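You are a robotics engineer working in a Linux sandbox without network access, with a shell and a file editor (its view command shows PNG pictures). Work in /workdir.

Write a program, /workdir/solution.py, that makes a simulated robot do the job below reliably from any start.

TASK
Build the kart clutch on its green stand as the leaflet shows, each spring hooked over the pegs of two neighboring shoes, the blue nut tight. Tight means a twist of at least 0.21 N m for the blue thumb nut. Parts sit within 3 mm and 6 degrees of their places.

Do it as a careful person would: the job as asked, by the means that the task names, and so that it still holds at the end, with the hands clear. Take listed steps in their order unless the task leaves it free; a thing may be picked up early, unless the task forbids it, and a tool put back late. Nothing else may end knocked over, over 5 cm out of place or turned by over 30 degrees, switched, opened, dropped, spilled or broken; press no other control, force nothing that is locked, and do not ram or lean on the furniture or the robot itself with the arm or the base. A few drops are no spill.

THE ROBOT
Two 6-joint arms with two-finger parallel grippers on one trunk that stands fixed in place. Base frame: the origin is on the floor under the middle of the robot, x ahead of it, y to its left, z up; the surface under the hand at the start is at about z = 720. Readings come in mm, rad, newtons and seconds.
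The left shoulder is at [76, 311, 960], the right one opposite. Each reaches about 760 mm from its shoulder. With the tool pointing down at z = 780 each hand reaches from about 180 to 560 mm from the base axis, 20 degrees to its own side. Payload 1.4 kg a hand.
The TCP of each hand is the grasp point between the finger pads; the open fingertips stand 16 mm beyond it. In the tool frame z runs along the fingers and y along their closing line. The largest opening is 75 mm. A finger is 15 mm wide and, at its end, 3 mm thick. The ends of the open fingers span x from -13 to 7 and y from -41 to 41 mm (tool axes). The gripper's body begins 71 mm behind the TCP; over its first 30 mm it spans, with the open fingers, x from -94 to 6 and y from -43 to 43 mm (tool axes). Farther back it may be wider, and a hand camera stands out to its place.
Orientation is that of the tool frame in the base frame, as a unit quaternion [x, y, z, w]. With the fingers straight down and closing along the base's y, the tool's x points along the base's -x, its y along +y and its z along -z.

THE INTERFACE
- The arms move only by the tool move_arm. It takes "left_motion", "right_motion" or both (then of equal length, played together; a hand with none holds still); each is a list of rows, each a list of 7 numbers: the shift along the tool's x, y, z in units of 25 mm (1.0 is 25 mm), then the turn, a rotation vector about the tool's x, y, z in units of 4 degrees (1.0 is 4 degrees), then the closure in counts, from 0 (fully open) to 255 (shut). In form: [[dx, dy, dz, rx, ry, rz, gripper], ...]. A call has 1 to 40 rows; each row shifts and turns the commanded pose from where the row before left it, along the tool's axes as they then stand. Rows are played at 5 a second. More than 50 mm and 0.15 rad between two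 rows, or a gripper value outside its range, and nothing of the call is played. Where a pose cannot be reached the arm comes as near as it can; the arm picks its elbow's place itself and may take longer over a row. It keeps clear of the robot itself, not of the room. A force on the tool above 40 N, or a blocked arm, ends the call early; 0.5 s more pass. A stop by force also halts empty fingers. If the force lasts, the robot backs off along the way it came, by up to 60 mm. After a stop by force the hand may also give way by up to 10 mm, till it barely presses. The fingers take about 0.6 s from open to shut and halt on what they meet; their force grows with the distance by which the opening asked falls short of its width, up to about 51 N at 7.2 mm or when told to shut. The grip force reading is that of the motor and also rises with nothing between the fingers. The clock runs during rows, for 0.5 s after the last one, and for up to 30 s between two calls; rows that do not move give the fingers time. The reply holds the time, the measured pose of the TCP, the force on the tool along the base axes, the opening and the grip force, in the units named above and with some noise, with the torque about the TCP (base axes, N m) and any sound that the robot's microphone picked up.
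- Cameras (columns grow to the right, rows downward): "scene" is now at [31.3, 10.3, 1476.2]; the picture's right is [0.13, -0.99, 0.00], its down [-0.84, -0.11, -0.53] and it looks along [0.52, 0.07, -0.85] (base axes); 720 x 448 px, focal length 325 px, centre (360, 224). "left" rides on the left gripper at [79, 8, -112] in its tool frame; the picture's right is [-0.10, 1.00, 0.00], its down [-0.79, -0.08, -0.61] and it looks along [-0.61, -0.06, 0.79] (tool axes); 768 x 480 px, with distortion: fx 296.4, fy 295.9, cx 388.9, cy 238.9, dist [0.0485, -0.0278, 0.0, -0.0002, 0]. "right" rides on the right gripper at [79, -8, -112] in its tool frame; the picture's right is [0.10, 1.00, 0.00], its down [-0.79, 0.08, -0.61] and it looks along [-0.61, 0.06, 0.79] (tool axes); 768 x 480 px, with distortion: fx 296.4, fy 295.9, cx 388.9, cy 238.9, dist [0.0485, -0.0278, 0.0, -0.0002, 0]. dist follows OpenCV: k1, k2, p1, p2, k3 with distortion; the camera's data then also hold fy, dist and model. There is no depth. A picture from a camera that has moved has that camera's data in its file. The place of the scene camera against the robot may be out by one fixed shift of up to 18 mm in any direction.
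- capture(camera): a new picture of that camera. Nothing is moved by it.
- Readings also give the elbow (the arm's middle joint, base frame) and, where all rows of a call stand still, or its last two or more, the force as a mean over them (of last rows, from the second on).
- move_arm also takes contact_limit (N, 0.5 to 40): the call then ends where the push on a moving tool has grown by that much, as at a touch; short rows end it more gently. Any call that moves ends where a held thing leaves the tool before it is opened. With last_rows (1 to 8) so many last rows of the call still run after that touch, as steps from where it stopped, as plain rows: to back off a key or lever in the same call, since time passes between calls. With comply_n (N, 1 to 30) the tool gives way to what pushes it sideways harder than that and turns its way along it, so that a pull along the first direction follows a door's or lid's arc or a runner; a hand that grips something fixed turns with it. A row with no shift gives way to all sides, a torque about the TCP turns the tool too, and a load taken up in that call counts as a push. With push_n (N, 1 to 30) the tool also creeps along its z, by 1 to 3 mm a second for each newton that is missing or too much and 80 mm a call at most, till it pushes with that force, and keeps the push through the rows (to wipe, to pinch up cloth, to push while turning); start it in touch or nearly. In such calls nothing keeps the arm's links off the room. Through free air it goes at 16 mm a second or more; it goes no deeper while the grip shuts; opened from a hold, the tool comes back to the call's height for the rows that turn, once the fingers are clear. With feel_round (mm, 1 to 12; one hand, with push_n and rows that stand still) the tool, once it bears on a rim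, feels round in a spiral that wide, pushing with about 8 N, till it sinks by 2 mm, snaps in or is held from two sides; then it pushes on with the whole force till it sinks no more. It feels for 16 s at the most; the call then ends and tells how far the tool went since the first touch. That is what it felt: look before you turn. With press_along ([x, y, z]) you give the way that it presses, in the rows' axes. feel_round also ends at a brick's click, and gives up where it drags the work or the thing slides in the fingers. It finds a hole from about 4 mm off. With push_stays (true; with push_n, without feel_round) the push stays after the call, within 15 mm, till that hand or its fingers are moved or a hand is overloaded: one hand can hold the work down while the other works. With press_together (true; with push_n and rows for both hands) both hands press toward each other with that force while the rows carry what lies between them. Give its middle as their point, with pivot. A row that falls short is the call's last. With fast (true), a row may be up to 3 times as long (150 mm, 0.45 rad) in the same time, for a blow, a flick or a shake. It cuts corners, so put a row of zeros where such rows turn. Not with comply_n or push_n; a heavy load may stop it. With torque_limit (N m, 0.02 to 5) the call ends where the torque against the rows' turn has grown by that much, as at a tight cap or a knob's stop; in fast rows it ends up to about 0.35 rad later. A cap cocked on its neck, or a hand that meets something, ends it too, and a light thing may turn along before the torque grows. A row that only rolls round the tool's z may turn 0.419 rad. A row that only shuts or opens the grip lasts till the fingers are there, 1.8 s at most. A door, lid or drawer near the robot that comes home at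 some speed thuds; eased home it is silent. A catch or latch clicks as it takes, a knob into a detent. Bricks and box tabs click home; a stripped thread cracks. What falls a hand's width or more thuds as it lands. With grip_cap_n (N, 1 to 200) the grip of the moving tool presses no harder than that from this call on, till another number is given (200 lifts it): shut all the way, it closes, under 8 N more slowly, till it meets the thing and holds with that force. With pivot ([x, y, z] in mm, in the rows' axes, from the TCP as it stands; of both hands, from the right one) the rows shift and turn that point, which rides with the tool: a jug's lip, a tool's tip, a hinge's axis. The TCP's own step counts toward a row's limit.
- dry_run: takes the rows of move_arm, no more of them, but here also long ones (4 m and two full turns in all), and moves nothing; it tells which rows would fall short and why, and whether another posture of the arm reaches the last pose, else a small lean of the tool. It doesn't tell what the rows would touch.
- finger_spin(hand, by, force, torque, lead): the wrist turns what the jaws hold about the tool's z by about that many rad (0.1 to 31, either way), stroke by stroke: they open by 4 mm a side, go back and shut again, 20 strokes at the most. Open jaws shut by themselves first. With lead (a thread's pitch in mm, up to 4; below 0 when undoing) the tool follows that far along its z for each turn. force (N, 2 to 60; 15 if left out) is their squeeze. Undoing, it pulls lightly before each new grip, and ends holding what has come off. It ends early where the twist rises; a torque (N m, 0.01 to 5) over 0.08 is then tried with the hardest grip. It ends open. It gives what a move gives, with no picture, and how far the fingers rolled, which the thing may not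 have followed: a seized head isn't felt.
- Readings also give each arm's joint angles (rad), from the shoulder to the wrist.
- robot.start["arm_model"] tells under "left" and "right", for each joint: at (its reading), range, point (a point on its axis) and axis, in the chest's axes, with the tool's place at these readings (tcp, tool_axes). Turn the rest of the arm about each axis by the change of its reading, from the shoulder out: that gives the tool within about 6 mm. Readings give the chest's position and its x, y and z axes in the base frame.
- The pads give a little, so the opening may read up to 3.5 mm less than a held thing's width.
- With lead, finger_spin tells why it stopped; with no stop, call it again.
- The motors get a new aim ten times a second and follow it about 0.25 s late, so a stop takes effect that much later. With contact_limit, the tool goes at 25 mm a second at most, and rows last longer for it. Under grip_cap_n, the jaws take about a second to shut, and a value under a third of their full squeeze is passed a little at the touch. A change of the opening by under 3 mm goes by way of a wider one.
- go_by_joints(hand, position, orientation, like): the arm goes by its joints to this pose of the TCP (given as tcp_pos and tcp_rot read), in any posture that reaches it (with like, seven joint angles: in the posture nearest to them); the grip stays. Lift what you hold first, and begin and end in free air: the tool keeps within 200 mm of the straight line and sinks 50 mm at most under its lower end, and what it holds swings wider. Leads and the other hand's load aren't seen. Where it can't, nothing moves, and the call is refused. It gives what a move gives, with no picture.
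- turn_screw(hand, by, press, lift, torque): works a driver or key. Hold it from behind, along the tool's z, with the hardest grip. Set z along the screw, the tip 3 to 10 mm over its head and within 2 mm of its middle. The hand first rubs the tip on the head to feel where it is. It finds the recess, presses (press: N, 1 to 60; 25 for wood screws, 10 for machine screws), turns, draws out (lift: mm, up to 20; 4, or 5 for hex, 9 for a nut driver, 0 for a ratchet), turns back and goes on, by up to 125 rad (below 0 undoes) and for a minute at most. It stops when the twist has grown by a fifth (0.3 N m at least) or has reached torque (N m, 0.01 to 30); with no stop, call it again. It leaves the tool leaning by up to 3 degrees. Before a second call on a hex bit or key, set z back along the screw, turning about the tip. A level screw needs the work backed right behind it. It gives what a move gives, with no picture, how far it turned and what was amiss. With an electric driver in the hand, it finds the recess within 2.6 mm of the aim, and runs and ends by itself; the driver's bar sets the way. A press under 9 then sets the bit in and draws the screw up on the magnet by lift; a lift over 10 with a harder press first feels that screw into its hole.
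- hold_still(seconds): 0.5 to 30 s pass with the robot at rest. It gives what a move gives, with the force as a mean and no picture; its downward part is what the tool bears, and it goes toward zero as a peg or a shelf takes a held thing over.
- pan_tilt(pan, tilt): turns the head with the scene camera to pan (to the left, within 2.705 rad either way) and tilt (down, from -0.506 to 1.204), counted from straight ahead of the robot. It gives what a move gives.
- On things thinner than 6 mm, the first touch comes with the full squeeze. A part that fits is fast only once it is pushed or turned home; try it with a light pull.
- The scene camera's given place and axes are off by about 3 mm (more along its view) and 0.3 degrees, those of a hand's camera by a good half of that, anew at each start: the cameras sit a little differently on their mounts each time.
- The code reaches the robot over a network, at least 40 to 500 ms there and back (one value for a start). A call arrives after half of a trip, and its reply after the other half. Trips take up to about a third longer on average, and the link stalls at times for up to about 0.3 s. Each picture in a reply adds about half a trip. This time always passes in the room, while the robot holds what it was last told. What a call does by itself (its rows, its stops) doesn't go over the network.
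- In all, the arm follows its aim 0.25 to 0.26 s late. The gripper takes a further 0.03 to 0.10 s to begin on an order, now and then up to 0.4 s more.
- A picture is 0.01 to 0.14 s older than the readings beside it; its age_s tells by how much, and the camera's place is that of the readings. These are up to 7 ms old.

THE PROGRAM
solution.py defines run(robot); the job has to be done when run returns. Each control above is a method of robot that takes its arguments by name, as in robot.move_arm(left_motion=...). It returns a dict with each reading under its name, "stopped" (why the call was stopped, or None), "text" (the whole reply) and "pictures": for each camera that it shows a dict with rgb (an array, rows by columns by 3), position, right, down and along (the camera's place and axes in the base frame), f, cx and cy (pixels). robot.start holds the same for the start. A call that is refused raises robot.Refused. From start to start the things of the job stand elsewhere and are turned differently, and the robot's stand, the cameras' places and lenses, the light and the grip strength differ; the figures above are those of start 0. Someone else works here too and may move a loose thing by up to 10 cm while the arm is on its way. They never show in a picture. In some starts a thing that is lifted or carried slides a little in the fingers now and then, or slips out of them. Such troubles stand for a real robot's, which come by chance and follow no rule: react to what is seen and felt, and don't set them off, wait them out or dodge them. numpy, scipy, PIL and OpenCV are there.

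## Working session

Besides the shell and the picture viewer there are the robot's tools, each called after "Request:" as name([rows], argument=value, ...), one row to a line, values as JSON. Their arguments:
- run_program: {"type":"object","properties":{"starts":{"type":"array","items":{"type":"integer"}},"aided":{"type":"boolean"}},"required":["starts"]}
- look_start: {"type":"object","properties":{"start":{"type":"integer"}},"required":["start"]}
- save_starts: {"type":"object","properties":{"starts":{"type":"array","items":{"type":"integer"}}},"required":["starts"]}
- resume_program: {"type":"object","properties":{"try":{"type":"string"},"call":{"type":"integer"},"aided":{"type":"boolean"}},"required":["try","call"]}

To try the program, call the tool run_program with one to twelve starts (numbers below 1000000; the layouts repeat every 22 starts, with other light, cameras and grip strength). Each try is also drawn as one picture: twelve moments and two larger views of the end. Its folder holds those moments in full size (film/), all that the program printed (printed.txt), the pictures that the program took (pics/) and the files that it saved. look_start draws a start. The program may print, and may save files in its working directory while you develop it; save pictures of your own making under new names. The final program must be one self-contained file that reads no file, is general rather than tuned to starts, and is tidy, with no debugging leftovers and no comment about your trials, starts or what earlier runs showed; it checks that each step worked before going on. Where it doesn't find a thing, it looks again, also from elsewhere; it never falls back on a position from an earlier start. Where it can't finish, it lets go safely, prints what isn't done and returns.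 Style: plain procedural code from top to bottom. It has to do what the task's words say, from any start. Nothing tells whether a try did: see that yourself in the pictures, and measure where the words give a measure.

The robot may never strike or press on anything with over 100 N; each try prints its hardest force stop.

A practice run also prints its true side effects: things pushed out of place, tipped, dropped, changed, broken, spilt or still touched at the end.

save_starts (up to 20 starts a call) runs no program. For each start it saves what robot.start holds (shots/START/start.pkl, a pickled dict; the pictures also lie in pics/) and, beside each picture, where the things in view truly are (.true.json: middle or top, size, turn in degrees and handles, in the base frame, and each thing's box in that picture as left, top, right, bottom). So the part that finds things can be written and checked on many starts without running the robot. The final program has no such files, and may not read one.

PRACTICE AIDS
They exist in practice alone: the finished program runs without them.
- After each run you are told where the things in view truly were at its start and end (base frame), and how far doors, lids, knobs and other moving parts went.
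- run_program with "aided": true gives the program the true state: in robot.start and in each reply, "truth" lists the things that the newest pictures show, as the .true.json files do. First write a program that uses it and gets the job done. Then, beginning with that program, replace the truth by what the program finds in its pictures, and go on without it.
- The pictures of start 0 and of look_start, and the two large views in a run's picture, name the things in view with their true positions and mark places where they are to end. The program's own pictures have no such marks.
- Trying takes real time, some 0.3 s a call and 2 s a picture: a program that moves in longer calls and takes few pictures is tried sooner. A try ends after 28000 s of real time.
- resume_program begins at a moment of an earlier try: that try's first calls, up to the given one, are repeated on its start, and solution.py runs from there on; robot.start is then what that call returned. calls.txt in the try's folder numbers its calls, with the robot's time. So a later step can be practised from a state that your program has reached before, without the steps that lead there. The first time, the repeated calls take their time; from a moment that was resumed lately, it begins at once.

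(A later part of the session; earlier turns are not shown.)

```bash
cd /workdir; cat src/dbg.py; cat fake.py; sed -n '150,270p' src/fix.py
```

```text
import pickle, os, time, glob, traceback
np.set_printoptions(precision=2, suppress=True, linewidth=190)
TILES = []
DEV = SimpleNamespace(calls=0, n=0, live=False, truth=None)
def say(*a): print('%4.0f' % (W.reply['t'] if hasattr(W, 'reply') else 0), *a, **({'file': DEV.log, 'flush': True} if DEV.live else {}))
def show(s, group, others=(), label='', size=320, around=None):
    P = visible_edges(s, group, others)[0]
    uv = project(s, P) if len(P) > 3 else project(s, np.array([middle(g) for g in group]))
    box = uv if around is None else project(s, apply(group[0].T, at_height(arc(14), around)))
    c = (box.min(0) + box.max(0)) / 2; h = max((box.max(0) - box.min(0)).max() / 2 + 10, 25); sc = size / 2 / h
    M = np.array([[sc, 0, size / 2 - sc * c[0]], [0, sc, size / 2 - sc * c[1]]])
    im = cv2.warpAffine(np.asarray(s.rgb, np.uint8), M, (size, size), flags=cv2.INTER_CUBIC); im = (255 * (im / 255.) ** .7).astype(np.uint8)
    for p in (uv @ M[:, :2].T + M[:, 2])[:len(P)]: cv2.circle(im, tuple(np.round(p * 16).astype(int)), 9, (0, 255, 255), -1, cv2.LINE_AA, 4)
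    cv2.putText(im, '%d t%d %s' % (len(TILES), W.reply['t'] if hasattr(W, 'reply') else 0, label), (3, 14), 0, .5, (255, 0, 255), 1, cv2.LINE_AA)
    TILES.append(cv2.imencode('.jpg', im[..., ::-1], [1, 85])[1]); LABELS.append((W.reply['t'] if hasattr(W, 'reply') else 0, label))
LABELS = []
def true_of(word): return [(x["centre"], x["yaw"]) for x in (DEV.truth or []) if word in x["name"]]
def frame_turn():
    """My frame's turn against the true one, from the first truth."""
    if not hasattr(DEV, "turned"):
        pairs = [(middle(p)[:2], np.array(x["centre"][:2])) for p in DEV.first for x in DEV.first_truth if p.kind in x["name"] and np.linalg.norm(middle(p)[:2] - x["centre"][:2]) < 35]
        A = cv2.estimateAffinePartial2D(*np.float32(pairs).transpose(1, 0, 2).copy(), ransacReprojThreshold=5)[0]
        DEV.turned = -heading(A[:, 0]); say("frame turn %.1f" % math.degrees(DEV.turned), len(pairs))
    return DEV.turned
def truth_report():
    if not hasattr(DEV, "first"): DEV.first = [thing(p.kind, p.T.copy()) for p in W.things]
    if not DEV.truth or not W.built: return
    S = W.built[0].T; out = []
    hub = next((x for k in ("plate", "bush", "drum", "spacer") for x in DEV.truth if k in x["name"] and any(p.kind == k for p in W.built)), None)
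    if hub is None: return
    S = turn(heading(S[:, 0]) - frame_turn(), np.r_[hub["centre"][:2], 720])
    for x in DEV.truth:
        p = apply(inv(S), x["centre"])
        if np.hypot(*p[:2]) > 60: continue
        name = x["name"].split()[-1]; yaw = x["yaw"] - math.degrees(heading(S[:, 0]))
        if np.hypot(*p[:2]) > 15: out.append("%s r%.0f a%.0f z%.0f y%.0f" % (name, np.hypot(*p[:2]), (math.degrees(heading(p)) + 20) % 90 - 20, p[2], (yaw + 20) % 90 - 20) + " t%d" % x["tilt"])
        else: out.append("%s (%.0f %.0f %.0f) y%.0f" % (name, *p, (yaw + 180) % 360 - 180) + " t%d" % x["tilt"])
    say("TRUTH", "; ".join(sorted(out)))
def final_truth():
    if not DEV.truth: return
    for hand in SIDE:
        S = W.built[0].T[:3, 3]; az = heading(S - [60, 300 * SIDE[hand], 0]); T = pose(tool_axes(az, 0.5), S + [-110 * math.cos(az), -110 * math.sin(az), 70])
        if strain(hand, T) < math.inf: travel(hand, T); shoot(hand); truth_report()
def sounds(): return [l for l in W.reply["text"].split("\n") if not l.startswith(("left", "right", "chest", "head", "t:"))]
def tiles(name, T=None, cols=6, size=320):
    t = [cv2.resize(cv2.imdecode(x, 1), (size, size), interpolation=cv2.INTER_AREA) for x in (TILES if T is None else T)]; t += [0 * t[0]] * (-len(t) % cols)
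    cv2.imwrite(name, np.vstack([np.hstack(t[i:i + cols]) for i in range(0, len(t), cols)]))
class Proxy:
    def __init__(self, robot): self.r = robot; self.start = robot.start; self.Refused = robot.Refused
    def __getattr__(self, name):
        def call(**kw):
            out = getattr(self.r, name)(**kw); DEV.calls += 1; DEV.truth = out.get('truth', DEV.truth)
            if name != 'capture':
                DEV.heard = [l for l in out['text'].split('\n') if not l.startswith(('left', 'right', 'chest', 'head', 't:', 'stops so far'))]
                if DEV.heard and not out['stopped']: say('HEARD', DEV.heard)
            CALLS.append((DEV.calls, name, kw, {k: v for k, v in out.items() if k not in ('pictures', 'truth')}, {h: ik(h, a.aim) for h, a in getattr(W, 'arm', {}).items()})); return out
        return call
def harness(robot):
    DEV.first_truth = robot.start.get("truth"); DEV.live = True; DEV.log = open('log.txt', 'w'); return Proxy(robot)
def flat_state():
    index = list(W.things) + [a.held for a in W.arm.values() if a.held]
    at = lambda p: next(i for i, o in enumerate(index) if o is p)
    s = {k: v for k, v in vars(W).items() if k not in ('robot', 'reply', 'things', 'built', 'arm', 'fallen')}
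    arms = {h: {**vars(a), 'held': at(a.held) if a.held else None} for h, a in W.arm.items()}
    return s, [{k: v for k, v in vars(p).items() if k != 'shape'} for p in index], len(W.things), [at(p) for p in W.built], arms
def unflatten(state):
    s, parts, n, built, arms = state
    vars(W).update(s); index = [thing(p['kind'], p['T']) for p in parts]
    for a, p in zip(index, parts): vars(a).update(p)
    W.things, W.built = index[:n], [index[i] for i in built]
    W.arm = {h: SimpleNamespace(**{**a, 'held': None if a['held'] is None else index[a['held']]}) for h, a in arms.items()}
SNAPS = []; JPG = {}
def snap(label, shot, *args):
    if not DEV.live: return
    if not hasattr(shot, 'key'): shot.key = len(JPG); JPG[shot.key] = cv2.imencode('.jpg', np.asarray(shot.rgb, np.uint8)[..., ::-1], [1, 96, cv2.IMWRITE_JPEG_SAMPLING_FACTOR, cv2.IMWRITE_JPEG_SAMPLING_FACTOR_444])[1]
    SNAPS.append((W.reply['t'], label, args, pickle.dumps(({k: v for k, v in vars(shot).items() if k not in ('rgb', 'soft', 'free')}, flat_state()))))
def unsnap(snaps, jpg, i):
    t, label, args, blob = snaps[i]; s, state = pickle.loads(blob); unflatten(state); W.reply = {'t': t}
    return prepare(SimpleNamespace(**s, rgb=cv2.imdecode(jpg[s['key']], 1)[..., ::-1]))
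CKS = []; CALLS = []; DRIVES = []
def checkpoint(this):
    CKS.append(pickle.dumps((DEV.calls, {k: v for k, v in W.reply.items() if k not in ('pictures', 'text', 'truth')}, flat_state()))); say('#', DEV.calls, this.kind); truth_report()
    if this.kind == globals().get('STOP_AT'): raise SystemExit
def restore(robot):
    if 'RESUME' not in globals(): return False
    DEV.calls, reply, state = pickle.loads(RESUME[0]); unflatten(state); W.robot, W.reply = robot, reply
    say('resumed', DEV.calls); return True
if 'run' in globals():
    real_run = globals().get('experiment', run)
    def run(robot):
        try: real_run(robot)
        except SystemExit: pass
        except Exception: print(traceback.format_exc()[-700:]); say(traceback.format_exc())
        finally:
            say('end, cpu %.0f' % time.process_time()); pickle.dump((CKS, TILES, LABELS), open('dev.pkl', 'wb')); pickle.dump((CALLS, DRIVES), open('calls.pkl', 'wb')); pickle.dump((SNAPS, JPG), open('snaps.pkl', 'wb'))
from dev import *; load('kin','cal','shape','hand','see','find','mot','know','plan','act','fix','nut','job','dbg')
import json
class Fake:
    class Refused(Exception): pass
    def __init__(s):
        s.T={h:fk(h,a.q) for h,a in W.arm.items()};s.o={h:a.opening for h,a in W.arm.items()};s.t=0;s.width=30;s.twist=0.1
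        s.pic={**json.load(open('start0/pics/000_left.json')),'rgb':cv2.imread('start0/pics/000_left.png')[...,::-1].copy()}
        for h in SIDE: W.arm[h].aim=s.T[h].copy()
    def reply(s):
        r={'t':s.t,'stopped':None,'text':'','pictures':{h:s.pic for h in SIDE}}
        for h,T in s.T.items():
            r.update({h+'_joint angles':np.insert(ik(h,T),2,0),h+'_tcp_pos':T[:3,3],h+'_tcp_rot':Rotation.from_matrix(T[:3,:3]).as_quat(),h+'_opening':s.o[h],h+'_grasp_force':0,h+'_wrist_torque':[0,0,s.twist]})
        return r
    def move_arm(s,**k):
        for h in SIDE:
            rows=k.get(h+'_motion',[]);assert len(rows)<=40
            for r in rows:
                r=np.array(r);assert np.linalg.norm(r[:3])<=2 and np.radians(4*np.linalg.norm(r[3:6]))<=.15
                s.T[h]=s.T[h]@pose(rot(np.radians(4*r[3:6])),25*r[:3]);s.t+=.2;s.o[h]=max(75*(1-r[6]/255),s.width)
        s.twist+=0.0
        return s.reply()
    def capture(s,camera): return s.reply()
    def hold_still(s,seconds): return s.reply()
def at(run,cond):
    for ck in pickle.load(open(f'runs/{run}/dev.pkl','rb'))[0]:
        n,reply,state=pickle.loads(ck);unflatten(state);W.reply=reply
        if cond(): W.robot=Fake();return W.robot
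    way = unit(np.cross(UP, place[:3, 3] - W.built[0].T[:3, 3]))
    for _ in range(7):
        move(hand, shifted(place, beyond * way - UP) @ arm.grasp, 2, free=False)
        off = (tool(hand) @ inv(arm.grasp) - place)[:3, 3] @ way
        say("  drawn %.1f %.1f" % (beyond, off), (tool(hand) @ inv(arm.grasp) - place)[:3, 3])  #D
        if abs(off) < 0.7:
            break
        beyond = np.clip((beyond if beyond * off < 0 else 0) - 1.2 * off, -12, 12)
    return off


def release(plan, rise=0.0):
    """Lets go of the held part at its seat and lifts the hand off it."""
    part = let_go(plan.hand, W.arm[plan.hand].hold.width + plan.step.gape)
    part.T, part.place = shifted(seat_pose(plan.step, plan.place) @ turn(plan.turn), rise * UP), plan.place
    W.built.append(part)
    move(plan.hand, shifted(tool(plan.hand), 25 * UP), 10, free=False)
    return part


def stands_in_pocket(shot, T):
    """Whether a picture has brass where a seated weight sticks out of its shoe, and none close around that."""
    inside, around = brass_about(shot, T, 16, 1.6)
    say("  pocket %.2f %.2f" % (np.median(inside), np.percentile(around, 92) / np.median(inside)))  #D
    return np.median(inside) > 0.2 and np.percentile(around, 92) < 0.7 * np.median(inside)


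def fit_across(shot, part, rise):
    """Fits a mounted part, from so far above its place, across the line of sight: along it a picture tells little."""
    trial = thing(part.kind, shifted(part.T, rise * UP))
    sight = unit(shot.C[:3, 3] - middle(trial))
    across = unit(np.cross(shot.C[:3, 1], sight))
    frame = pose(np.c_[across, np.cross(sight, across), sight], middle(trial))
    return best_fit(shot, trial, frame, [1.1, 1.1, 0.3, 0.035, 0.035, 0.035], without(W.built, part), [(0, 0, 0)])


def seated(part, *shots):
    """Whether a part sits on its seat, by these pictures or by more from other sides, and where else it was seen."""
    elsewhere, this = None, STEP[part.kind]
    for shot in itertools.chain(shots, itertools.islice(inspect(middle(part), 170, 0.25), 2)):
        measure_stand(shot)
        snap("seated", shot, shot.hand)  #D
        T, agree = fit_across(shot, part, 0)
        say("  seated %.2f" % agree, middle(thing(part.kind, T)) - middle(part), "tilt %.1f" % math.degrees(math.acos(T[2, 2])))  #D
        show(shot, [thing(part.kind, T)], without(W.built, part), "seated %s %.2f" % (part.kind, agree))  #D
        if agree < max(0.6, this.clear):
            higher = max((fit_across(shot, part, rise) for rise in np.arange(3.5, this.depth + 4, 3.5)), key=lambda result: result[1])
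            T, agree = higher if higher[1] > agree + 0.1 else (T, agree)
            say("  raised %.2f" % higher[1], middle(thing(part.kind, higher[0])) - middle(part))  #D
        off = np.linalg.norm(middle(thing(part.kind, T)) - middle(part))
        level = T[2, 2] > math.cos(0.07 + 1 / part.shape.radius)
        if agree > this.clear and off < 2.4 and level and (part.kind != "weight" or stands_in_pocket(shot, T)):
            return True, None
        elsewhere = T if agree > this.clear and off > 2.4 and part.kind != "weight" else elsewhere
    return False, elsewhere


def confirm(part, *shots):
    """Checks that a part sits on its seat; if not, it counts as loose again."""
    home, elsewhere = seated(part, *shots)
    if not home:
        W.built = without(W.built, part)
        if elsewhere is None:
            raise missing(part)
        part.T = turn(heading(elsewhere[:, 0]), elsewhere[:3, 3])
        raise Setback("the %s has not gone home" % part.kind)


def mount(plan):
    """Brings the held part to its seat, lets go of it and checks that it sits there."""
    hand, this = plan.hand, plan.step
    arm = W.arm[hand]
    approach(plan)
    if not (engage(plan) and slide(plan)):
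        move(hand, goal(plan, this.depth + 25), 8, free=False)
        arm.mountable = False
        for part in (arm.held, W.built[0]) if this.kind == "plate" else ():
            part.oriented, part.flats[0] = False, part.flats[0] - 0.15
        raise Setback("the %s does not go on" % this.kind)
    if this.kind == "spring":
        draw(hand, W.built[0].T @ this.places[plan.place] @ turn(plan.turn))
    confirm(release(plan), shoot(hand))


def set_straight(plan):
    """Grips a mounted shoe and draws it, and the plate with it, to its place."""
    hand, shoe = plan.hand, plan.part
    W.tried.append((hand, shoe.T @ plan.G))
    travel(hand, shifted(shoe.T @ plan.G, 30 * UP))
    measure_stand(shoot(hand))
    grip_part(plan)
    place = W.built[0].T @ STEP["shoe"].places[shoe.place]
    try:
        off = draw(hand, place)
        relax(hand)
    finally:
        open_clear(hand, plan.grip.width + 6)
    lug = askew(mounted("plate")[0])[1] * LUG
    drawn = W.built[0].T @ turn((np.clip(lug, off - 1, off + 1) - lug) / LUG) @ inv(W.built[0].T)
    for part in mounted("plate", "shoe"):
        part.T = drawn @ part.T
    shoe.T = place @ turn(0, (0, np.clip(off, -3, 3), 0))
    move(hand, shifted(tool(hand), 25 * UP), 10, free=False)
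    measure_stand(shoot(hand))
    W.tried.pop()


def straighten(holds, enough):
    """The plate and the shoes have play: sets them square on the stand."""
    for _ in range(9):
        review()
        shoes = sorted([shoe for shoe in mounted("shoe") if crookedness(shoe) > enough], key=crookedness, reverse=True)
        plan = next((plan for plan in (taking(shoe, [], {}, holds=holds) for shoe in shoes) if plan.hand), None)
        say("straighten", np.array([crookedness(shoe) for shoe in mounted("shoe")]), plan and (plan.part.place, plan.hand, math.degrees(plan.tilt), plan.cost))  #D
        truth_report()  #D
        if not plan:
            break
        set_straight(plan)
    if max(map(crookedness, mounted("shoe"))) > 1:
        print("The shoes could not be set quite square.")
    return True
```

```bash
cd /workdir; cat src/kin.py src/hand.py src/mot.py; cat mk.sh
```

```text
"""Builds the kart clutch on its stand.

The arms are first calibrated against the grain of the bench. The things are found by their colours and measured by fitting their edges
to the hands' pictures. Then the parts are taken one by one in the leaflet's order, set on, and looked at before the next one is taken.
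Lengths are in mm, angles in rad, and a pose is a 4 x 4 matrix in the base frame.
"""
import itertools
import math
from types import SimpleNamespace

import cv2
import numpy as np
from scipy.spatial import ConvexHull
from scipy.spatial.distance import cdist
from scipy.spatial.transform import Rotation

# ---- Poses and kinematics ----

SIDE = {"left": 1.0, "right": -1.0}
LIMITS = np.array([[-2.583, 3.019], [-1.535, 2.059], [0.035, 3.054], [-1.535, 1.535], [0.035, 3.106], [-2.059, 2.059]])
UP = np.array([0.0, 0.0, 1.0])


def unit(v):
    v = np.asarray(v, float)
    return v / np.linalg.norm(v)


def rot(v):
    return cv2.Rodrigues(np.asarray(v, float))[0]


def rotvec(R):
    return Rotation.from_matrix(R).as_rotvec()


def pose(R=None, p=(0, 0, 0)):
    T = np.eye(4)
    if R is not None:
        T[:3, :3] = R
    T[:3, 3] = p
    return T


def inv(T):
    return np.linalg.inv(T)


def apply(T, pts):
    return np.asarray(pts, float) @ T[:3, :3].T + T[:3, 3]


def shifted(T, by):
    return pose(T[:3, :3], T[:3, 3] + by)


def heading(v):
    return math.atan2(v[1], v[0])


def wrap(a):
    return (a + math.pi) % (2 * math.pi) - math.pi


def geometry(hand):
    """A point on each joint's axis, these axes, and the tool's pose, with all joints at zero."""
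    s = SIDE[hand]
    points = np.array([[x, 300 * s, z] for x, z in ((60, 960), (80, 960), (80, 1224), (20, 1469), (20, 1543), (20, 1543))], float)
    axes = np.array([[0, 0, -s], [0, 1, 0], [0, 1, 0], [0, 1, 0], [-s, 0, 0], [0, 1, 0]], float)
    tool = pose(np.array([[1, 0, 0], [0, 0, s], [0, -s, 0]], float).T, [64, 133.7 * s, 1543])
    return points, axes, tool


def chain(hand, q):
    """The tool's pose, and each joint's place and axis, at these joint angles."""
    points, axes, tool = geometry(hand)
    T = np.eye(4)
    P, A = [], []
    for p, a, angle in zip(points, axes, q):
        P.append(apply(T, p))
        A.append(T[:3, :3] @ a)
        R = rot(a * angle)
        T = T @ pose(R, p - R @ p)
    return T @ tool, np.array(P), np.array(A)


def fk(hand, q):
    return chain(hand, q)[0]


def ik(hand, T):
    """Joint angles (elbow up) for a tool pose, or None."""
    s = SIDE[hand]
    w = T[:3, 3] - 44 * T[:3, 0] - 166.3 * T[:3, 2] - [60, 300 * s, 960]
    az = math.atan2(w[1], w[0])
    R = rot([0, 0, -az]) @ T[:3, :3]
    z = R[:, 2]
    q5 = math.acos(np.clip(-s * z[1], -1, 1))
    pitch = math.atan2(z[0], z[2]) % (2 * math.pi)
    r = math.hypot(w[0], w[1]) - 20 - 74 * math.sin(pitch)
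    h = w[2] - 74 * math.cos(pitch)
    fore, bend = math.hypot(60, 245), math.atan2(60, 245)
    c = (r * r + h * h - 264 ** 2 - fore ** 2) / (2 * 264 * fore)
    if abs(c) > 1:
        return None
    e = math.acos(c)
    q2 = math.atan2(r, h) - math.atan2(fore * math.sin(e), 264 + fore * math.cos(e))
    q3 = e + bend
    x = rot([s * q5, 0, 0]) @ rot([0, -pitch, 0]) @ R[:, 0]
    return np.array([-s * az, q2, q3, wrap(pitch - q2 - q3), q5, math.atan2(-x[2], x[0])])


def margin(q):
    """How far a posture is from the joints' limits and from a stretched arm."""
    if q is None:
        return -1.0
    return min(np.min(q - LIMITS[:, 0]), np.min(LIMITS[:, 1] - q), q[2] - 0.42, q[1] + 0.47)


def tool_axes(azimuth, tilt=0.0, roll=0.0):
    """Fingers down, leaning by tilt toward azimuth, camera at the back, then rolled about the fingers."""
    return rot([0, 0, azimuth]) @ rot([0, -tilt, 0]) @ np.diag([-1.0, 1.0, -1.0]) @ rot([0, 0, roll])


def joints(reply, hand):
    return np.delete(np.array(reply[hand + "_joint angles"], float), 2)


def read_pose(reply, hand):
    return pose(Rotation.from_quat(reply[hand + "_tcp_rot"]).as_matrix(), reply[hand + "_tcp_pos"])


def camera_pose(pic):
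    R = np.array([pic["right"], pic["down"], pic["along"]], float).T
    u, _, vt = np.linalg.svd(R)
    return pose(u @ vt, pic["position"])
# ---- The shape of the gripper ----

def slab(*levels):
    """Corners of a convex piece, from rectangles given as (z, x0, x1, y0, y1)."""
    return np.array([[x, y, z] for z, x0, x1, y0, y1 in levels for x in (x0, x1) for y in (y0, y1)], float)


TIP = np.array([0.0, 0.0, 16.0])
FINGER = [slab((16, -6.5, 6.5, 0, 3), (-16, -35, 7.5, 0, 8)),
          slab((-16, -35, 7.5, 0, 8), (-42, -60, 8, 0, 21), (-53, -86, 8, 0, 26), (-70, -92, 8, 0, 26))]
FINGER_OUTLINE = np.array([[-31.1, 0, -20], [-21.1, 0, -3], [-5.5, 0, 16], [6, 0, 16],
                           [6, 2.75, 16], [7.5, 4.15, 1], [7.5, 6.6, -13], [7.5, 13.75, -30]]) + [0, 37.9, 0]
BODY = [slab((-61, -92, 8, -40, 40), (-101, -94, 8, -43, 43)), slab((-100, -80, -8, -36, 36), (-200, -80, -8, -36, 36)),
        slab((-108, 0, 86, -21, 21), (-136, 0, 86, -21, 21)), slab((-108, 86, 94, -21, 21), (-136, 86, 98, -21, 21))]
FACES = [np.unique(ConvexHull(piece).equations.round(6), axis=0) for piece in FINGER + BODY]


def gripper_corners(opening):
    fingers = [(piece + [0, opening / 2, 0]) * [1, side, 1] for side in (1, -1) for piece in FINGER]
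    return fingers + BODY


def clearance(T, opening, cloud):
    """About how far the gripper at a pose stays from the bench and from a cloud of points."""
    gap = apply(T, np.vstack(gripper_corners(opening)))[:, 2].min() - TABLE
    p = apply(inv(T), cloud)
    p[:, 1] = abs(p[:, 1])
    for k, faces in enumerate(FACES):
        offsets = faces[:, 3] - (faces[:, 1] * opening / 2 if k < len(FINGER) else 0)
        gap = (p @ faces[:, :3].T + offsets).max(1).min(initial=gap)
    return gap


def too_near(T, gap):
    """How far the gripper at a pose has to go forward to keep a gap to the plate that the arms stand on, and to all above it."""
    p = apply(T, np.vstack(BODY[:3]))
    return np.minimum(155 + gap - p[:, 0], 2 * (410 + gap - abs(p[:, 1]))).max(initial=0)
# ---- Moving the soft arms ----

# How far each joint lags behind its command: bare friction, more for each N m that it bears, and the sag for each N m.
FRICTION = np.array([[4.8, 5, 3, 13.5, 11.3, 13.5], [0, 2.4, 3, 9, 13, 0], [0, -0.3, -0.6, 0, -17, 0]]) * 1e-3
STIFFNESS = np.array([80.0, 80, 80, 10, 10, 10])
# Postures of the left arm, mirrored for the right one: the tool's place, then its tilt, roll and lean in degrees.
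SURVEY = [(300, 480, 930, -5, 0, 0), (480, 470, 930, 30, -20, 0), (450, 350, 900, 15, 70, 0), (520, 280, 930, 35, 0, 10),
          (320, 290, 920, -5, -60, 0), (400, 150, 900, 5, -90, -10), (500, 80, 930, 30, 10, 0),
          (300, 60, 920, -5, 30, 10), (380, 100, 880, 20, 80, 0)]
PARK = (220, 560, 960, 0, 0, 0)


class Setback(Exception):
    """A step did not work out; the job looks again and has another go."""


def counts(opening):
    return float(np.clip(255 * (1 - opening / 75), 0, 255))


def read_joints(reply, hand):
    """The motor angles, sharpened by the finer reading of the tool's place."""
    q = joints(reply, hand)
    T, P, A = chain(hand, q)
    seen = read_pose(reply, hand)
    J = np.vstack([np.eye(6) / 7e-4, np.cross(A, T[:3, 3] - P).T / 0.1, A.T / 1e-3])
    r = np.r_[np.zeros(6), (seen[:3, 3] - T[:3, 3]) / 0.1, rotvec(seen[:3, :3] @ T[:3, :3].T) / 1e-3]
    return q + np.linalg.lstsq(J, r, rcond=None)[0]


def follow(arm, q):
    """Keeps track of the side of its backlash on which each joint rests."""
    arm.slack = np.clip(arm.slack + (q - arm.q) / 2e-3, -1, 1)
    arm.q = q


def note(reply):
    for hand, arm in W.arm.items():
        follow(arm, read_joints(reply, hand))
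        arm.opening = reply[hand + "_opening"]
    W.reply = reply
    return reply


def tool(hand):
    return true_tool(hand, W.arm[hand].q, W.arm[hand].slack)


def row(A, B):
    D = inv(A) @ B
    return np.round(np.r_[D[:3, 3] / 25, np.degrees(rotvec(D[:3, :3])) / 4], 3)


def gripping(hand, width):
    """Whether the fingers stand as far apart as they do on something of this width."""
    return max(width - 4.5, 0.45 * width) < W.arm[hand].opening < width + 3


def send(hand, rows, **options):
    """Has rows played. Tells whether all of them were; if not, the arms' commands begin anew from where they stand."""
    reply = note(W.robot.move_arm(**{hand + "_motion": rows}, **options))
    stopped = reply["stopped"] or "out of reach" in reply["text"]
    if stopped:
        say("STOP", hand, reply["stopped"], [l for l in reply["text"].split("\n") if not l.startswith(("left", "right", "chest", "head", "t:", "stopped"))])  #D
        for side, arm in W.arm.items():
            arm.aim, arm.doubt = fk(side, arm.q), 0.6
    return not stopped


def play(hand, aims, **options):
    """Commands a list of joint angles, one a row. Tells whether all of them were played."""
    arm = W.arm[hand]
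    rows, last = [], ik(hand, arm.aim)
    for q in aims:
        q = np.clip(q, np.maximum(LIMITS[:, 0] + 0.005, [-9, -9, 0.33, -9, -9, -9]), LIMITS[:, 1] - 0.005)
        whole = row(arm.aim, fk(hand, q))
        n = max(1, math.ceil(np.linalg.norm(whole[:3]) * 25 / 46), math.ceil(np.radians(np.linalg.norm(whole[3:]) * 4) / 0.138))
        for k in range(1, n + 1):
            step = row(arm.aim, fk(hand, last + (q - last) * k / n))
            rows.append(step.tolist() + [arm.grip])
            arm.aim = arm.aim @ pose(rot(np.radians(4 * step[3:])), 25 * step[:3])
        last = q
    rows += [[0.0] * 6 + [arm.grip]] * 3
    for first in range(0, len(rows), 40):
        done = send(hand, rows[first:first + 40], **options)
        if arm.held and not gripping(hand, arm.hold.width):
            W.fallen, arm.held, arm.load = carried(hand), None, 0.0
            raise Setback("the %s slipped out of the fingers" % W.fallen.kind)
        if not done:
            return False
    return True


def sag(hand, q):
    """How far the joints have to be led to bear the arm and its load."""
    T, P, A = chain(hand, q + W.model[hand][:6])
    lever = np.cross(A, T[:3, 3] - P)[:, 2] * 1e-3
    return FRICTION[2] * gravity_torque(hand, q) + lever * W.arm[hand].load / STIFFNESS


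def lead(hand, path):
    """Aims for a path of motor angles: each joint is led by its friction, in the way that it moves, and by its share of the load."""
    arm = W.arm[hand]
    aims, at = [], arm.q.copy()
    for q in path:
        moves = abs(q - at) > 1.2e-3
        arm.way = np.where(moves, np.sign(q - at), arm.way)
        at = np.where(moves, q, at)
        aims.append(q + arm.way * (arm.friction + FRICTION[1] * abs(gravity_torque(hand, q))) + sag(hand, q))
    return aims


def drive(hand, path, free=True, **options):
    """Follows a path of motor angles. In free air, what is left of the way improves the figures for friction and for the commanded pose."""
    arm = W.arm[hand]
    start = arm.q  #D
    done = play(hand, lead(hand, path), **options)
    DRIVES.append((hand, start, path[-1], ik(hand, arm.aim), arm.q, arm.way, arm.load, 0, free and done, len(path), arm.friction.copy()))  #D
    if done and free:
        miss = path[-1] - arm.q
        arm.friction = np.clip(arm.friction + 0.06 * np.clip(miss, -0.005, 0.005) * arm.way, FRICTION[0] - 0.005, FRICTION[0] + 0.005)
        gain = max(arm.doubt, 0.6 * ramp(abs(miss).max(), 0.01, 0.025)) / max(1, abs(miss).max() / 0.04)
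        arm.aim, arm.doubt = fk(hand, ik(hand, arm.aim) - gain * miss), max(0.2, 0.7 * arm.doubt)
    return done


def eased(length, angle, step):
    """Shares of a way, row by row, that start and end gently."""
    n = math.ceil(max(length / step, angle / 0.125) * 1.25) + 1
    speed = np.minimum(1, np.minimum(np.arange(1, n + 1) / 2, np.arange(n, 0, -1) ** 1.5 / 6))
    return np.cumsum(speed) / speed.sum()


def joint_path(hand, a, b, step=44.0):
    T = [fk(hand, a + (b - a) * k / 4) for k in range(5)]
    length = max(np.linalg.norm(q[:3, 3] - p[:3, 3]) for p, q in zip(T, T[1:])) * 4
    angle = max(np.linalg.norm(rotvec(p[:3, :3].T @ q[:3, :3])) for p, q in zip(T, T[1:])) * 4
    return [a + (b - a) * s for s in eased(length, max(angle, 0.8 * abs(b - a).max()), step)]


def angles(hand, T):
    """Motor angles for a tool pose; one that lies too far out is drawn in toward the shoulder."""
    inward = unit(np.r_[[60, 300 * SIDE[hand]] - T[:2, 3], 0])
    for pull in range(0, 120, 3):
        q = motor_angles(hand, shifted(T, pull * inward))
        if q is not None and q[2] > 0.38:
            break
    if margin(q) < -0.3:
        raise Setback("the arm does not reach there")
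    return q


def line(hand, A, B, step):
    """Motor angles along a straight way between two tool poses; slower where the elbow has to swing far for it."""
    shift, spin = B[:3, 3] - A[:3, 3], rotvec(B[:3, :3] @ A[:3, :3].T)
    length = max(np.linalg.norm(shift), 200 * abs(angles(hand, A)[2] - angles(hand, B)[2]))
    return [angles(hand, pose(rot(spin * s) @ A[:3, :3], A[:3, 3] + shift * s)) for s in eased(length, np.linalg.norm(spin), step)]


def move(hand, T, step=20.0, **options):
    return drive(hand, line(hand, tool(hand), T, step), **options)


def set_grip(hand, opening):
    W.arm[hand].grip = counts(opening)
    for _ in range(2):
        if send(hand, [[0.0] * 6 + [W.arm[hand].grip]]):
            return


def relax(hand):
    """Aims the arm at where it is, so that it no longer presses."""
    play(hand, [W.arm[hand].q + sag(hand, W.arm[hand].q)])


def open_clear(hand, opening):
    """Opens the fingers, and wider if they come to rest on something between them."""
    set_grip(hand, opening)
    if W.arm[hand].opening > opening + 1.5:
        say("WIDER", opening, W.arm[hand].opening)  #D
        set_grip(hand, W.arm[hand].opening + 6)


def posture(hand, x, y, z, tilt, roll, lean):
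    s = SIDE[hand]
    tilt, roll, lean = np.radians([tilt, roll * s, lean * s])
    R = tool_axes(math.atan2(s * (y - 300), x - 60), tilt) @ rot([lean, 0, 0]) @ rot([0, 0, roll])
    return ik(hand, pose(R, [x, y * s, z]))


def swing(hand, q):
    return drive(hand, joint_path(hand, W.arm[hand].q, q))


def shoot(camera):
    """Takes a picture. C is the camera's pose by the calibration, given the one that the robot tells."""
    pic = W.robot.capture(camera=camera)["pictures"][camera]
    K, dist = lens(pic)
    shot = SimpleNamespace(hand=camera, rgb=pic["rgb"], K=K, dist=dist, C=W.head @ camera_pose(pic), given=camera_pose(pic))
    if camera in SIDE:
        arm = W.arm[camera]
        shot.q, shot.slack, shot.scatter, shot.opening = arm.q, arm.slack, np.zeros(6), arm.opening
        if camera not in W.mount:
            return shot
        shot.C = model_camera(shot)[0]
    return prepare(shot)


def wake(robot):
    """Sets up what is known. things: all that is not in a hand. built: the stand and what is on it. tried: grasps that have failed.
    relays: how often the part in hand has been set down. last_seen: where a thing went missing. fallen: a part that may be on a seat."""
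    W.robot, W.reply, W.mount, W.head = robot, robot.start, {}, np.eye(4)
    W.things, W.built, W.tried, W.relays, W.last_seen, W.fallen = [], [], [], 0, None, None
    W.model = {hand: MODEL_MEAN.copy() for hand in SIDE}
    W.arm = {}
    for hand in SIDE:
        q = read_joints(robot.start, hand)
        W.arm[hand] = SimpleNamespace(q=q, aim=fk(hand, q), slack=np.zeros(6), way=np.ones(6), friction=FRICTION[0].copy(), doubt=0.4,
                                      grip=0.0, opening=75.0, load=0.0, held=None, parked=True)


def nominal_mount(shots):
    """Where a hand's camera is said to sit on its tool; the places given with its pictures are all out by one shift."""
    tools = [fk(s.hand, s.q) for s in shots]
    A = np.vstack([np.c_[T[:3, :3], np.eye(3)] for T in tools] + [0.15 * np.eye(6)[3:]])
    place = np.linalg.lstsq(A, np.concatenate([s.given[:3, 3] - T[:3, 3] for s, T in zip(shots, tools)] + [np.zeros(3)]), rcond=None)[0][:3]
    return pose(Rotation.from_matrix([T[:3, :3].T @ s.given[:3, :3] for s, T in zip(shots, tools)]).mean().as_matrix(), place)


def survey():
    """Takes pictures of the bench from many postures and calibrates both arms with them."""
    shots = []
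    for hand in SIDE:
        swing(hand, posture(hand, *PARK))
    for hand in SIDE:
        own = []
        for view in SURVEY:
            swing(hand, posture(hand, *view))
            own.append(shoot(hand))
        swing(hand, posture(hand, *PARK))
        W.mount[hand] = nominal_mount(own)
        measure_mount(own)
        for s in own:
            s.C = model_camera(s)[0]
        shots += own
    if calibrate(shots) < 0.6 * len(shots):
        raise Setback("the pictures of the bench do not agree")
    return [prepare(s) for s in shots]
#!/usr/bin/env python3
# mk.sh [final] [stop=kind] [resume=run:call] [extra=file]
import sys,pickle,py_compile
opt=dict((a.split('=')+[''])[:2] for a in sys.argv[1:])
parts=[open(f'/workdir/src/{n}.py').read().strip('\n') for n in 'kin cal shape hand see find mot know plan act fix nut job'.split() if __import__('os').path.exists(f'/workdir/src/{n}.py')]
if 'extra' in opt: parts.append(open(f"/workdir/src/{opt['extra']}.py").read())
s='\n\n\n'.join(parts)+'\n'
if 'final' in opt:
    out=[]
    for l in s.split('\n'):
        if l.endswith('#D'): continue
        out.append(l[4:-len('  #U')] if l.endswith('  #U') else l)
    s='\n'.join(out)
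else:
    s+='\n\n'+open('/workdir/src/dbg.py').read()+f"STOP_AT={opt.get('stop')!r}\n"
    if 'resume' in opt:
        r,c=opt['resume'].split(':');cks=pickle.load(open(f'/workdir/runs/{r}/dev.pkl','rb'))[0]
        s+='RESUME=%r\n'%[k for k in cks if pickle.loads(k)[0]==int(c)]
open('/workdir/solution.py','w').write(s);py_compile.compile('/workdir/solution.py',doraise=True)
```

```bash
cd /workdir; sed -n '1,58p' src/see.py; sed -n '120,210p' src/cal.py; cat src/x_common.py; cat src/x4.py | head -40
```

```text
# ---- Fitting shapes to pictures ----

STRIDES = np.linspace(0, 1, 48) ** 1.5


def thing(kind, T):
    return SimpleNamespace(kind=kind, shape=SHAPES[kind], T=T, sure=False, oriented=kind not in ("stand", "plate"), flats=np.zeros(4))


def relief_at(shape, points):
    """A shape's height at points given in its own frame."""
    cell = np.clip(np.round((points[..., :2] + shape.half) * 4).astype(int), 0, 8 * shape.half - 1)
    return shape.relief[cell[..., 1], cell[..., 0]]


def hidden(points, eye, things):
    """Which points have one of the things between them and the eye."""
    blocked = np.zeros(len(points), bool)
    ways = (eye - points) / np.linalg.norm(eye - points, axis=1)[:, None]
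    for other in things:
        shape, to_part = other.shape, inv(other.T)
        if not (np.linalg.norm(np.cross(ways, other.T[:3, 3] - eye), axis=1) < shape.radius + shape.height).any():
            continue
        p, d = apply(to_part, points), ways @ other.T[:3, :3] + 1e-9
        ends = (np.array([[-shape.half, -shape.half, 0], [shape.half, shape.half, shape.height]])[:, None] - p) / d
        near, far = np.maximum(ends.min(0).max(1), 0.6), ends.max(0).min(1)
        at = np.flatnonzero((far > near) & ~blocked)
        t = near[at, None] + (far - near)[at, None] * STRIDES
        x = p[at, None] + t[..., None] * d[at, None]
        blocked[at] = ((x[..., 2] > 0) & (x[..., 2] < relief_at(shape, x))).any(1)
    return blocked


def free_view(shot):
    """Where the picture is not covered by the hand's own gripper."""
    mask = np.zeros(shot.rgb.shape[:2], np.uint8)
    mask[3:-3, 3:-3] = 1
    if shot.hand in SIDE:
        to_camera = inv(camera_mount(shot.hand))
        for piece in gripper_corners(shot.opening)[:5]:
            uv = pixels(shot, apply(to_camera, piece))
            cv2.fillConvexPoly(mask, cv2.convexHull(np.round(uv).astype(np.int32)), 0)
    return cv2.erode(mask, np.ones((7, 7), np.uint8))


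def prepare(shot):
    """Adds to a picture a smoothed copy for finding edges, and its mask of free view."""
    rgb = shot.rgb.astype(np.float32)
    shot.soft = cv2.GaussianBlur(np.sqrt(rgb / np.median(rgb[:200]) + 0.05), (0, 0), 0.7)
    shot.free = free_view(shot)
    return shot


def in_view(shot, points):
    uv = np.clip(np.round(project(shot, points)).astype(int), 0, np.array(shot.free.shape[::-1]) - 1)
    return shot.free[uv[:, 1], uv[:, 0]] > 0


    return out.reshape((-1,) + image.shape[2:])[:n].reshape(uv.shape[:-1] + image.shape[2:])


def grain_features(shot):
    """SIFT features of the bench's grain, found in a top-down copy of the picture."""
    xs, ys = np.meshgrid(np.arange(190.0, 720), np.arange(-600.0, 660))
    x = apply(inv(shot.C), np.stack([xs, ys, np.full(xs.shape, TABLE)], -1))
    uv = pixels(shot, x)
    ok = (np.linalg.norm(x[..., :2], axis=-1) < 1.55 * x[..., 2]) & (np.linalg.norm(x, axis=-1) < 540)
    ok &= (uv > 3).all(-1) & (uv < [764, 476]).all(-1) & ~((uv[..., 1] > 182) & (abs(uv[..., 0] - 389) < 255))
    if ok.sum() < 5000:
        return None
    left, top, w, h = cv2.boundingRect(ok.astype(np.uint8))
    uv, ok = uv[top:top + h, left:left + w], ok[top:top + h, left:left + w]
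    rgb = np.log(sample(shot.rgb.astype(np.float32), uv) + 5)
    soft = cv2.GaussianBlur(rgb, (0, 0), 1.5)
    wood = abs(soft[..., 0] - soft[..., 2] - np.median((soft[..., 0] - soft[..., 2])[ok])) < 0.17
    wood &= soft[..., 1] > np.median(soft[..., 1][ok]) - 0.45
    mask = cv2.erode((ok & wood).astype(np.uint8), np.ones((9, 9), np.uint8))
    grey = rgb.mean(-1)
    detail = cv2.GaussianBlur(grey, (0, 0), 0.8) - cv2.GaussianBlur(grey, (0, 0), 5)
    detail = np.clip(detail * 1000 + 128, 0, 255).astype(np.uint8)
    points, codes = cv2.SIFT_create(1500, contrastThreshold=0.015).detectAndCompute(detail, mask)
    if len(points) < 20:
        return None
    xy = np.array([k.pt for k in points]) + [190 + left, -600 + top]
    return xy, codes, rays(shot, project(shot, np.c_[xy, np.full(len(xy), TABLE)]))


def grain_matches(shots):
    """For each pair of pictures that share some of the bench: their numbers, and the rays to the same points in both."""
    features = [grain_features(s) for s in shots]
    matches = []
    for i, j in itertools.combinations(range(len(shots)), 2):
        if features[i] is None or features[j] is None:
            continue
        (xa, ca, ra), (xb, cb, rb) = features[i], features[j]
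        gap = (ca ** 2).sum(1)[:, None] + (cb ** 2).sum(1) - 2 * ca @ cb.T
        gap[cdist(xa, xb) > 80] = 1e9
        best = gap.argmin(1)
        two = np.partition(gap, 1, axis=1)
        a = np.flatnonzero((two[:, 0] < 0.6 * two[:, 1]) & (two[:, 1] < 1e8))
        if len(a) < 14:
            continue
        H, inliers = cv2.findHomography(xa[a], xb[best[a]], cv2.RANSAC, 1.2)
        if H is not None and inliers.sum() >= 14:
            a = a[inliers.ravel() > 0]
            matches.append((i, j, ra[a], rb[best[a]]))
    return matches


def table_points(C, d):
    """Where rays meet the bench, how that changes with the camera's pose, and a pixel's size there."""
    X = on_plane(C, d, TABLE)
    w = X - C[:3, 3]
    slide = np.eye(3)[:2] - (w[:, :2] / w[:, 2:])[:, :, None] * UP
    return X[:, :2], np.concatenate([slide, -slide @ skew(w)], 2), (w ** 2).sum(1) / (C[2, 3] - TABLE) / 296


def calibrate(shots):
    """Fits both arm models so that all pictures agree on the bench's grain. Tells how many pictures took part."""
    matches = grain_matches(shots)
    n = len(shots)
    x = mean = np.r_[W.model["left"], W.model["right"], np.zeros(6 * n)]
    weight = np.r_[MODEL_SIGMA, MODEL_SIGMA, np.tile(JOINT_SCATTER, n)] ** -2.0
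    for step in range(22):
        A = np.zeros((6 * n, len(x)))
        for i, s in enumerate(shots):
            s.C, D, J = model_camera(s)
            first = 0 if s.hand == "left" else NM
            A[6 * i:6 * i + 6, first:first + NM] = D
            A[6 * i:6 * i + 6, 2 * NM + 6 * i:2 * NM + 6 * i + 6] = J
        H, g = np.zeros((6 * n, 6 * n)), np.zeros(6 * n)
        agree = np.zeros(n)
        for i, j, a, b in matches:
            Xa, Ja, sa = table_points(shots[i].C, a)
            Xb, Jb, sb = table_points(shots[j].C, b)
            size = np.hypot(sa, sb) / 1.4
            r = (Xa - Xb) / size[:, None]
            miss = np.linalg.norm(r, axis=1)
            w = min(1, 40 / len(a)) / 0.4 ** 2 / (1 + (miss / max(0.6, 30 * 0.65 ** step)) ** 2) ** 2
            J = np.concatenate([Ja, -Jb], 2) / size[:, None, None]
            at = np.r_[6 * i:6 * i + 6, 6 * j:6 * j + 6]
            H[np.ix_(at, at)] += np.einsum("n,nak,nal->kl", w, J, J)
            g[at] += np.einsum("n,nak,na->k", w, J, r)
            agree[[i, j]] += (miss < 0.8).sum()
        x = x - np.linalg.solve(A.T @ H @ A + np.diag(weight), A.T @ g + weight * (x - mean))
        W.model = {"left": x[:NM], "right": x[NM:2 * NM]}
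        for i, s in enumerate(shots):
            s.scatter = x[2 * NM + 6 * i:2 * NM + 6 * i + 6]
    return int((agree > 25).sum())

np.set_printoptions(precision=3, suppress=True, linewidth=170)
import pickle
def quat(R): return Rotation.from_matrix(R).as_quat()
def jgo(robot,hand,T):
    q=ik(hand,T)
    r=robot.go_by_joints(hand=hand,position=[float(v) for v in T[:3,3]],orientation=[float(v) for v in quat(T[:3,:3])],like=[float(v) for v in np.insert(q,2,0)])
    return r
def rows_between(A,B,grip,step=45.,turn=0.14,n=None):
    D=inv(A)@B
    w=rotvec(D[:3,:3])
    n=n or max(1,math.ceil(np.linalg.norm(D[:3,3])/step),math.ceil(np.linalg.norm(w)/turn))
    rows=[];prev=np.eye(4)
    for i in range(1,n+1):
        cur=pose(rot(w*i/n),D[:3,3]*i/n)
        d=inv(prev)@cur;prev=cur
        rows.append([*(d[:3,3]/25).tolist(),*(np.degrees(rotvec(d[:3,:3]))/4).tolist(),grip])
    return rows
def rows_joint(hand,A,B,grip):
    qa,qb=ik(hand,A),ik(hand,B)
    for n in range(1,60):
        Ts=[fk(hand,qa+(qb-qa)*i/n) for i in range(n+1)]
        ds=[inv(a)@b for a,b in zip(Ts,Ts[1:])]
        if all(np.linalg.norm(d[:3,3])<45 and np.linalg.norm(rotvec(d[:3,:3]))<0.14 for d in ds): break
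    return [[*(d[:3,3]/25).tolist(),*(np.degrees(rotvec(d[:3,:3]))/4).tolist(),grip] for d in ds]
CAM={'left':pose(rot([-0.4966,-0.5475,1.6016]),[79,8,-112.8]),'right':pose(rot([-0.5334,-0.484,1.4156]),[79,-8,-112.8])}
def look_pose(hand,target,dist,tilt,roll=0.,px=(0,-0.45)):
    """tool pose whose camera sees target at normalized picture position px at distance dist"""
    target=np.array(target,float)
    az=math.atan2(target[1]-300*SIDE[hand],target[0]-60)
    R=tool_axes(az,tilt,roll)
    pt=apply(CAM[hand],unit([px[0],px[1],1])*dist)
    return pose(R,target-R@pt)
import pickle
np.set_printoptions(precision=2, suppress=True, linewidth=170)
def say(*a): print('%.0f'%W.reply['t'],*a)
def aim_camera(hand,target,dist,tilt,roll=0.,px=(0,-0.4)):
    target=np.array(target,float)
    az=math.atan2(target[1]-300*SIDE[hand],target[0]-60)
    R=tool_axes(az,math.radians(tilt),math.radians(roll))
    return pose(R,target-R@apply(camera_mount(hand),unit([px[0],px[1],1])*dist))
def run(robot):
    wake(robot); S=survey(); out=[]
    def goto(h,T):
        q=motor_angles(h,T)
        if margin(q)<0.03 or q[1]<-0.45: print('unreach',q);return False
        A=tool(h)
        if np.linalg.norm(A[:2,3]-T[:2,3])>60:
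            a=A.copy();a[2,3]=max(a[2,3],870);b=T.copy();b[2,3]=max(b[2,3],870)
            qa,qb=motor_angles(h,a),motor_angles(h,b)
            if qa is None: qa=W.arm[h].q
            if margin(qb)<0: qb=q
            path=joint_path(h,W.arm[h].q,qa)+joint_path(h,qa,qb)+joint_path(h,qb,q,25)
        else: path=joint_path(h,W.arm[h].q,q,25)
        drive(h,path+[q]); say(h,'err',tool(h)[:3,3]-T[:3,3],T[:3,3]); return True
    def views(h,name,c,dist,vs,zmin=765):
        for tilt,roll in vs:
            d=dist
            while aim_camera(h,c,d,tilt,roll)[2,3]<zmin: d+=3
            if goto(h,aim_camera(h,c,d,tilt,roll)): out.append((name,shoot(h)))
    h='left'
    views(h,'spacer',[353,403,724],140,[(0,0),(20,60),(0,-80)],752)
    views(h,'bush',[453,478,745],140,[(0,0),(20,60),(0,-80)],785)
    views(h,'guard',[389,266,725],160,[(0,0),(25,60),(0,-80)],760)
    views(h,'plate',[322,27,729],160,[(-10,0),(25,0),(0,-80),(10,90)],765)
    views(h,'stand',[464,105,780],160,[(0,0),(30,0),(10,-90),(10,90)],850)
    views(h,'drum',[609,55,760],180,[(30,0),(20,0)],850)
    views(h,'nut',[625,210,730],160,[(30,0),(20,0)],800)
    for y,z in ((280,930),(130,930),(280,850),(130,850),(0,930)):
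        if goto(h,pose(tool_axes(-0.3 if y<200 else 0,1.2),[690,y,z+90])): out.append(('leaf',shoot(h)))
    swing(h,posture(h,*PARK))
    h='right'
    views(h,'shoe',[311,-139,736],140,[(-15,0),(20,0),(0,-80),(10,90)],765)
```

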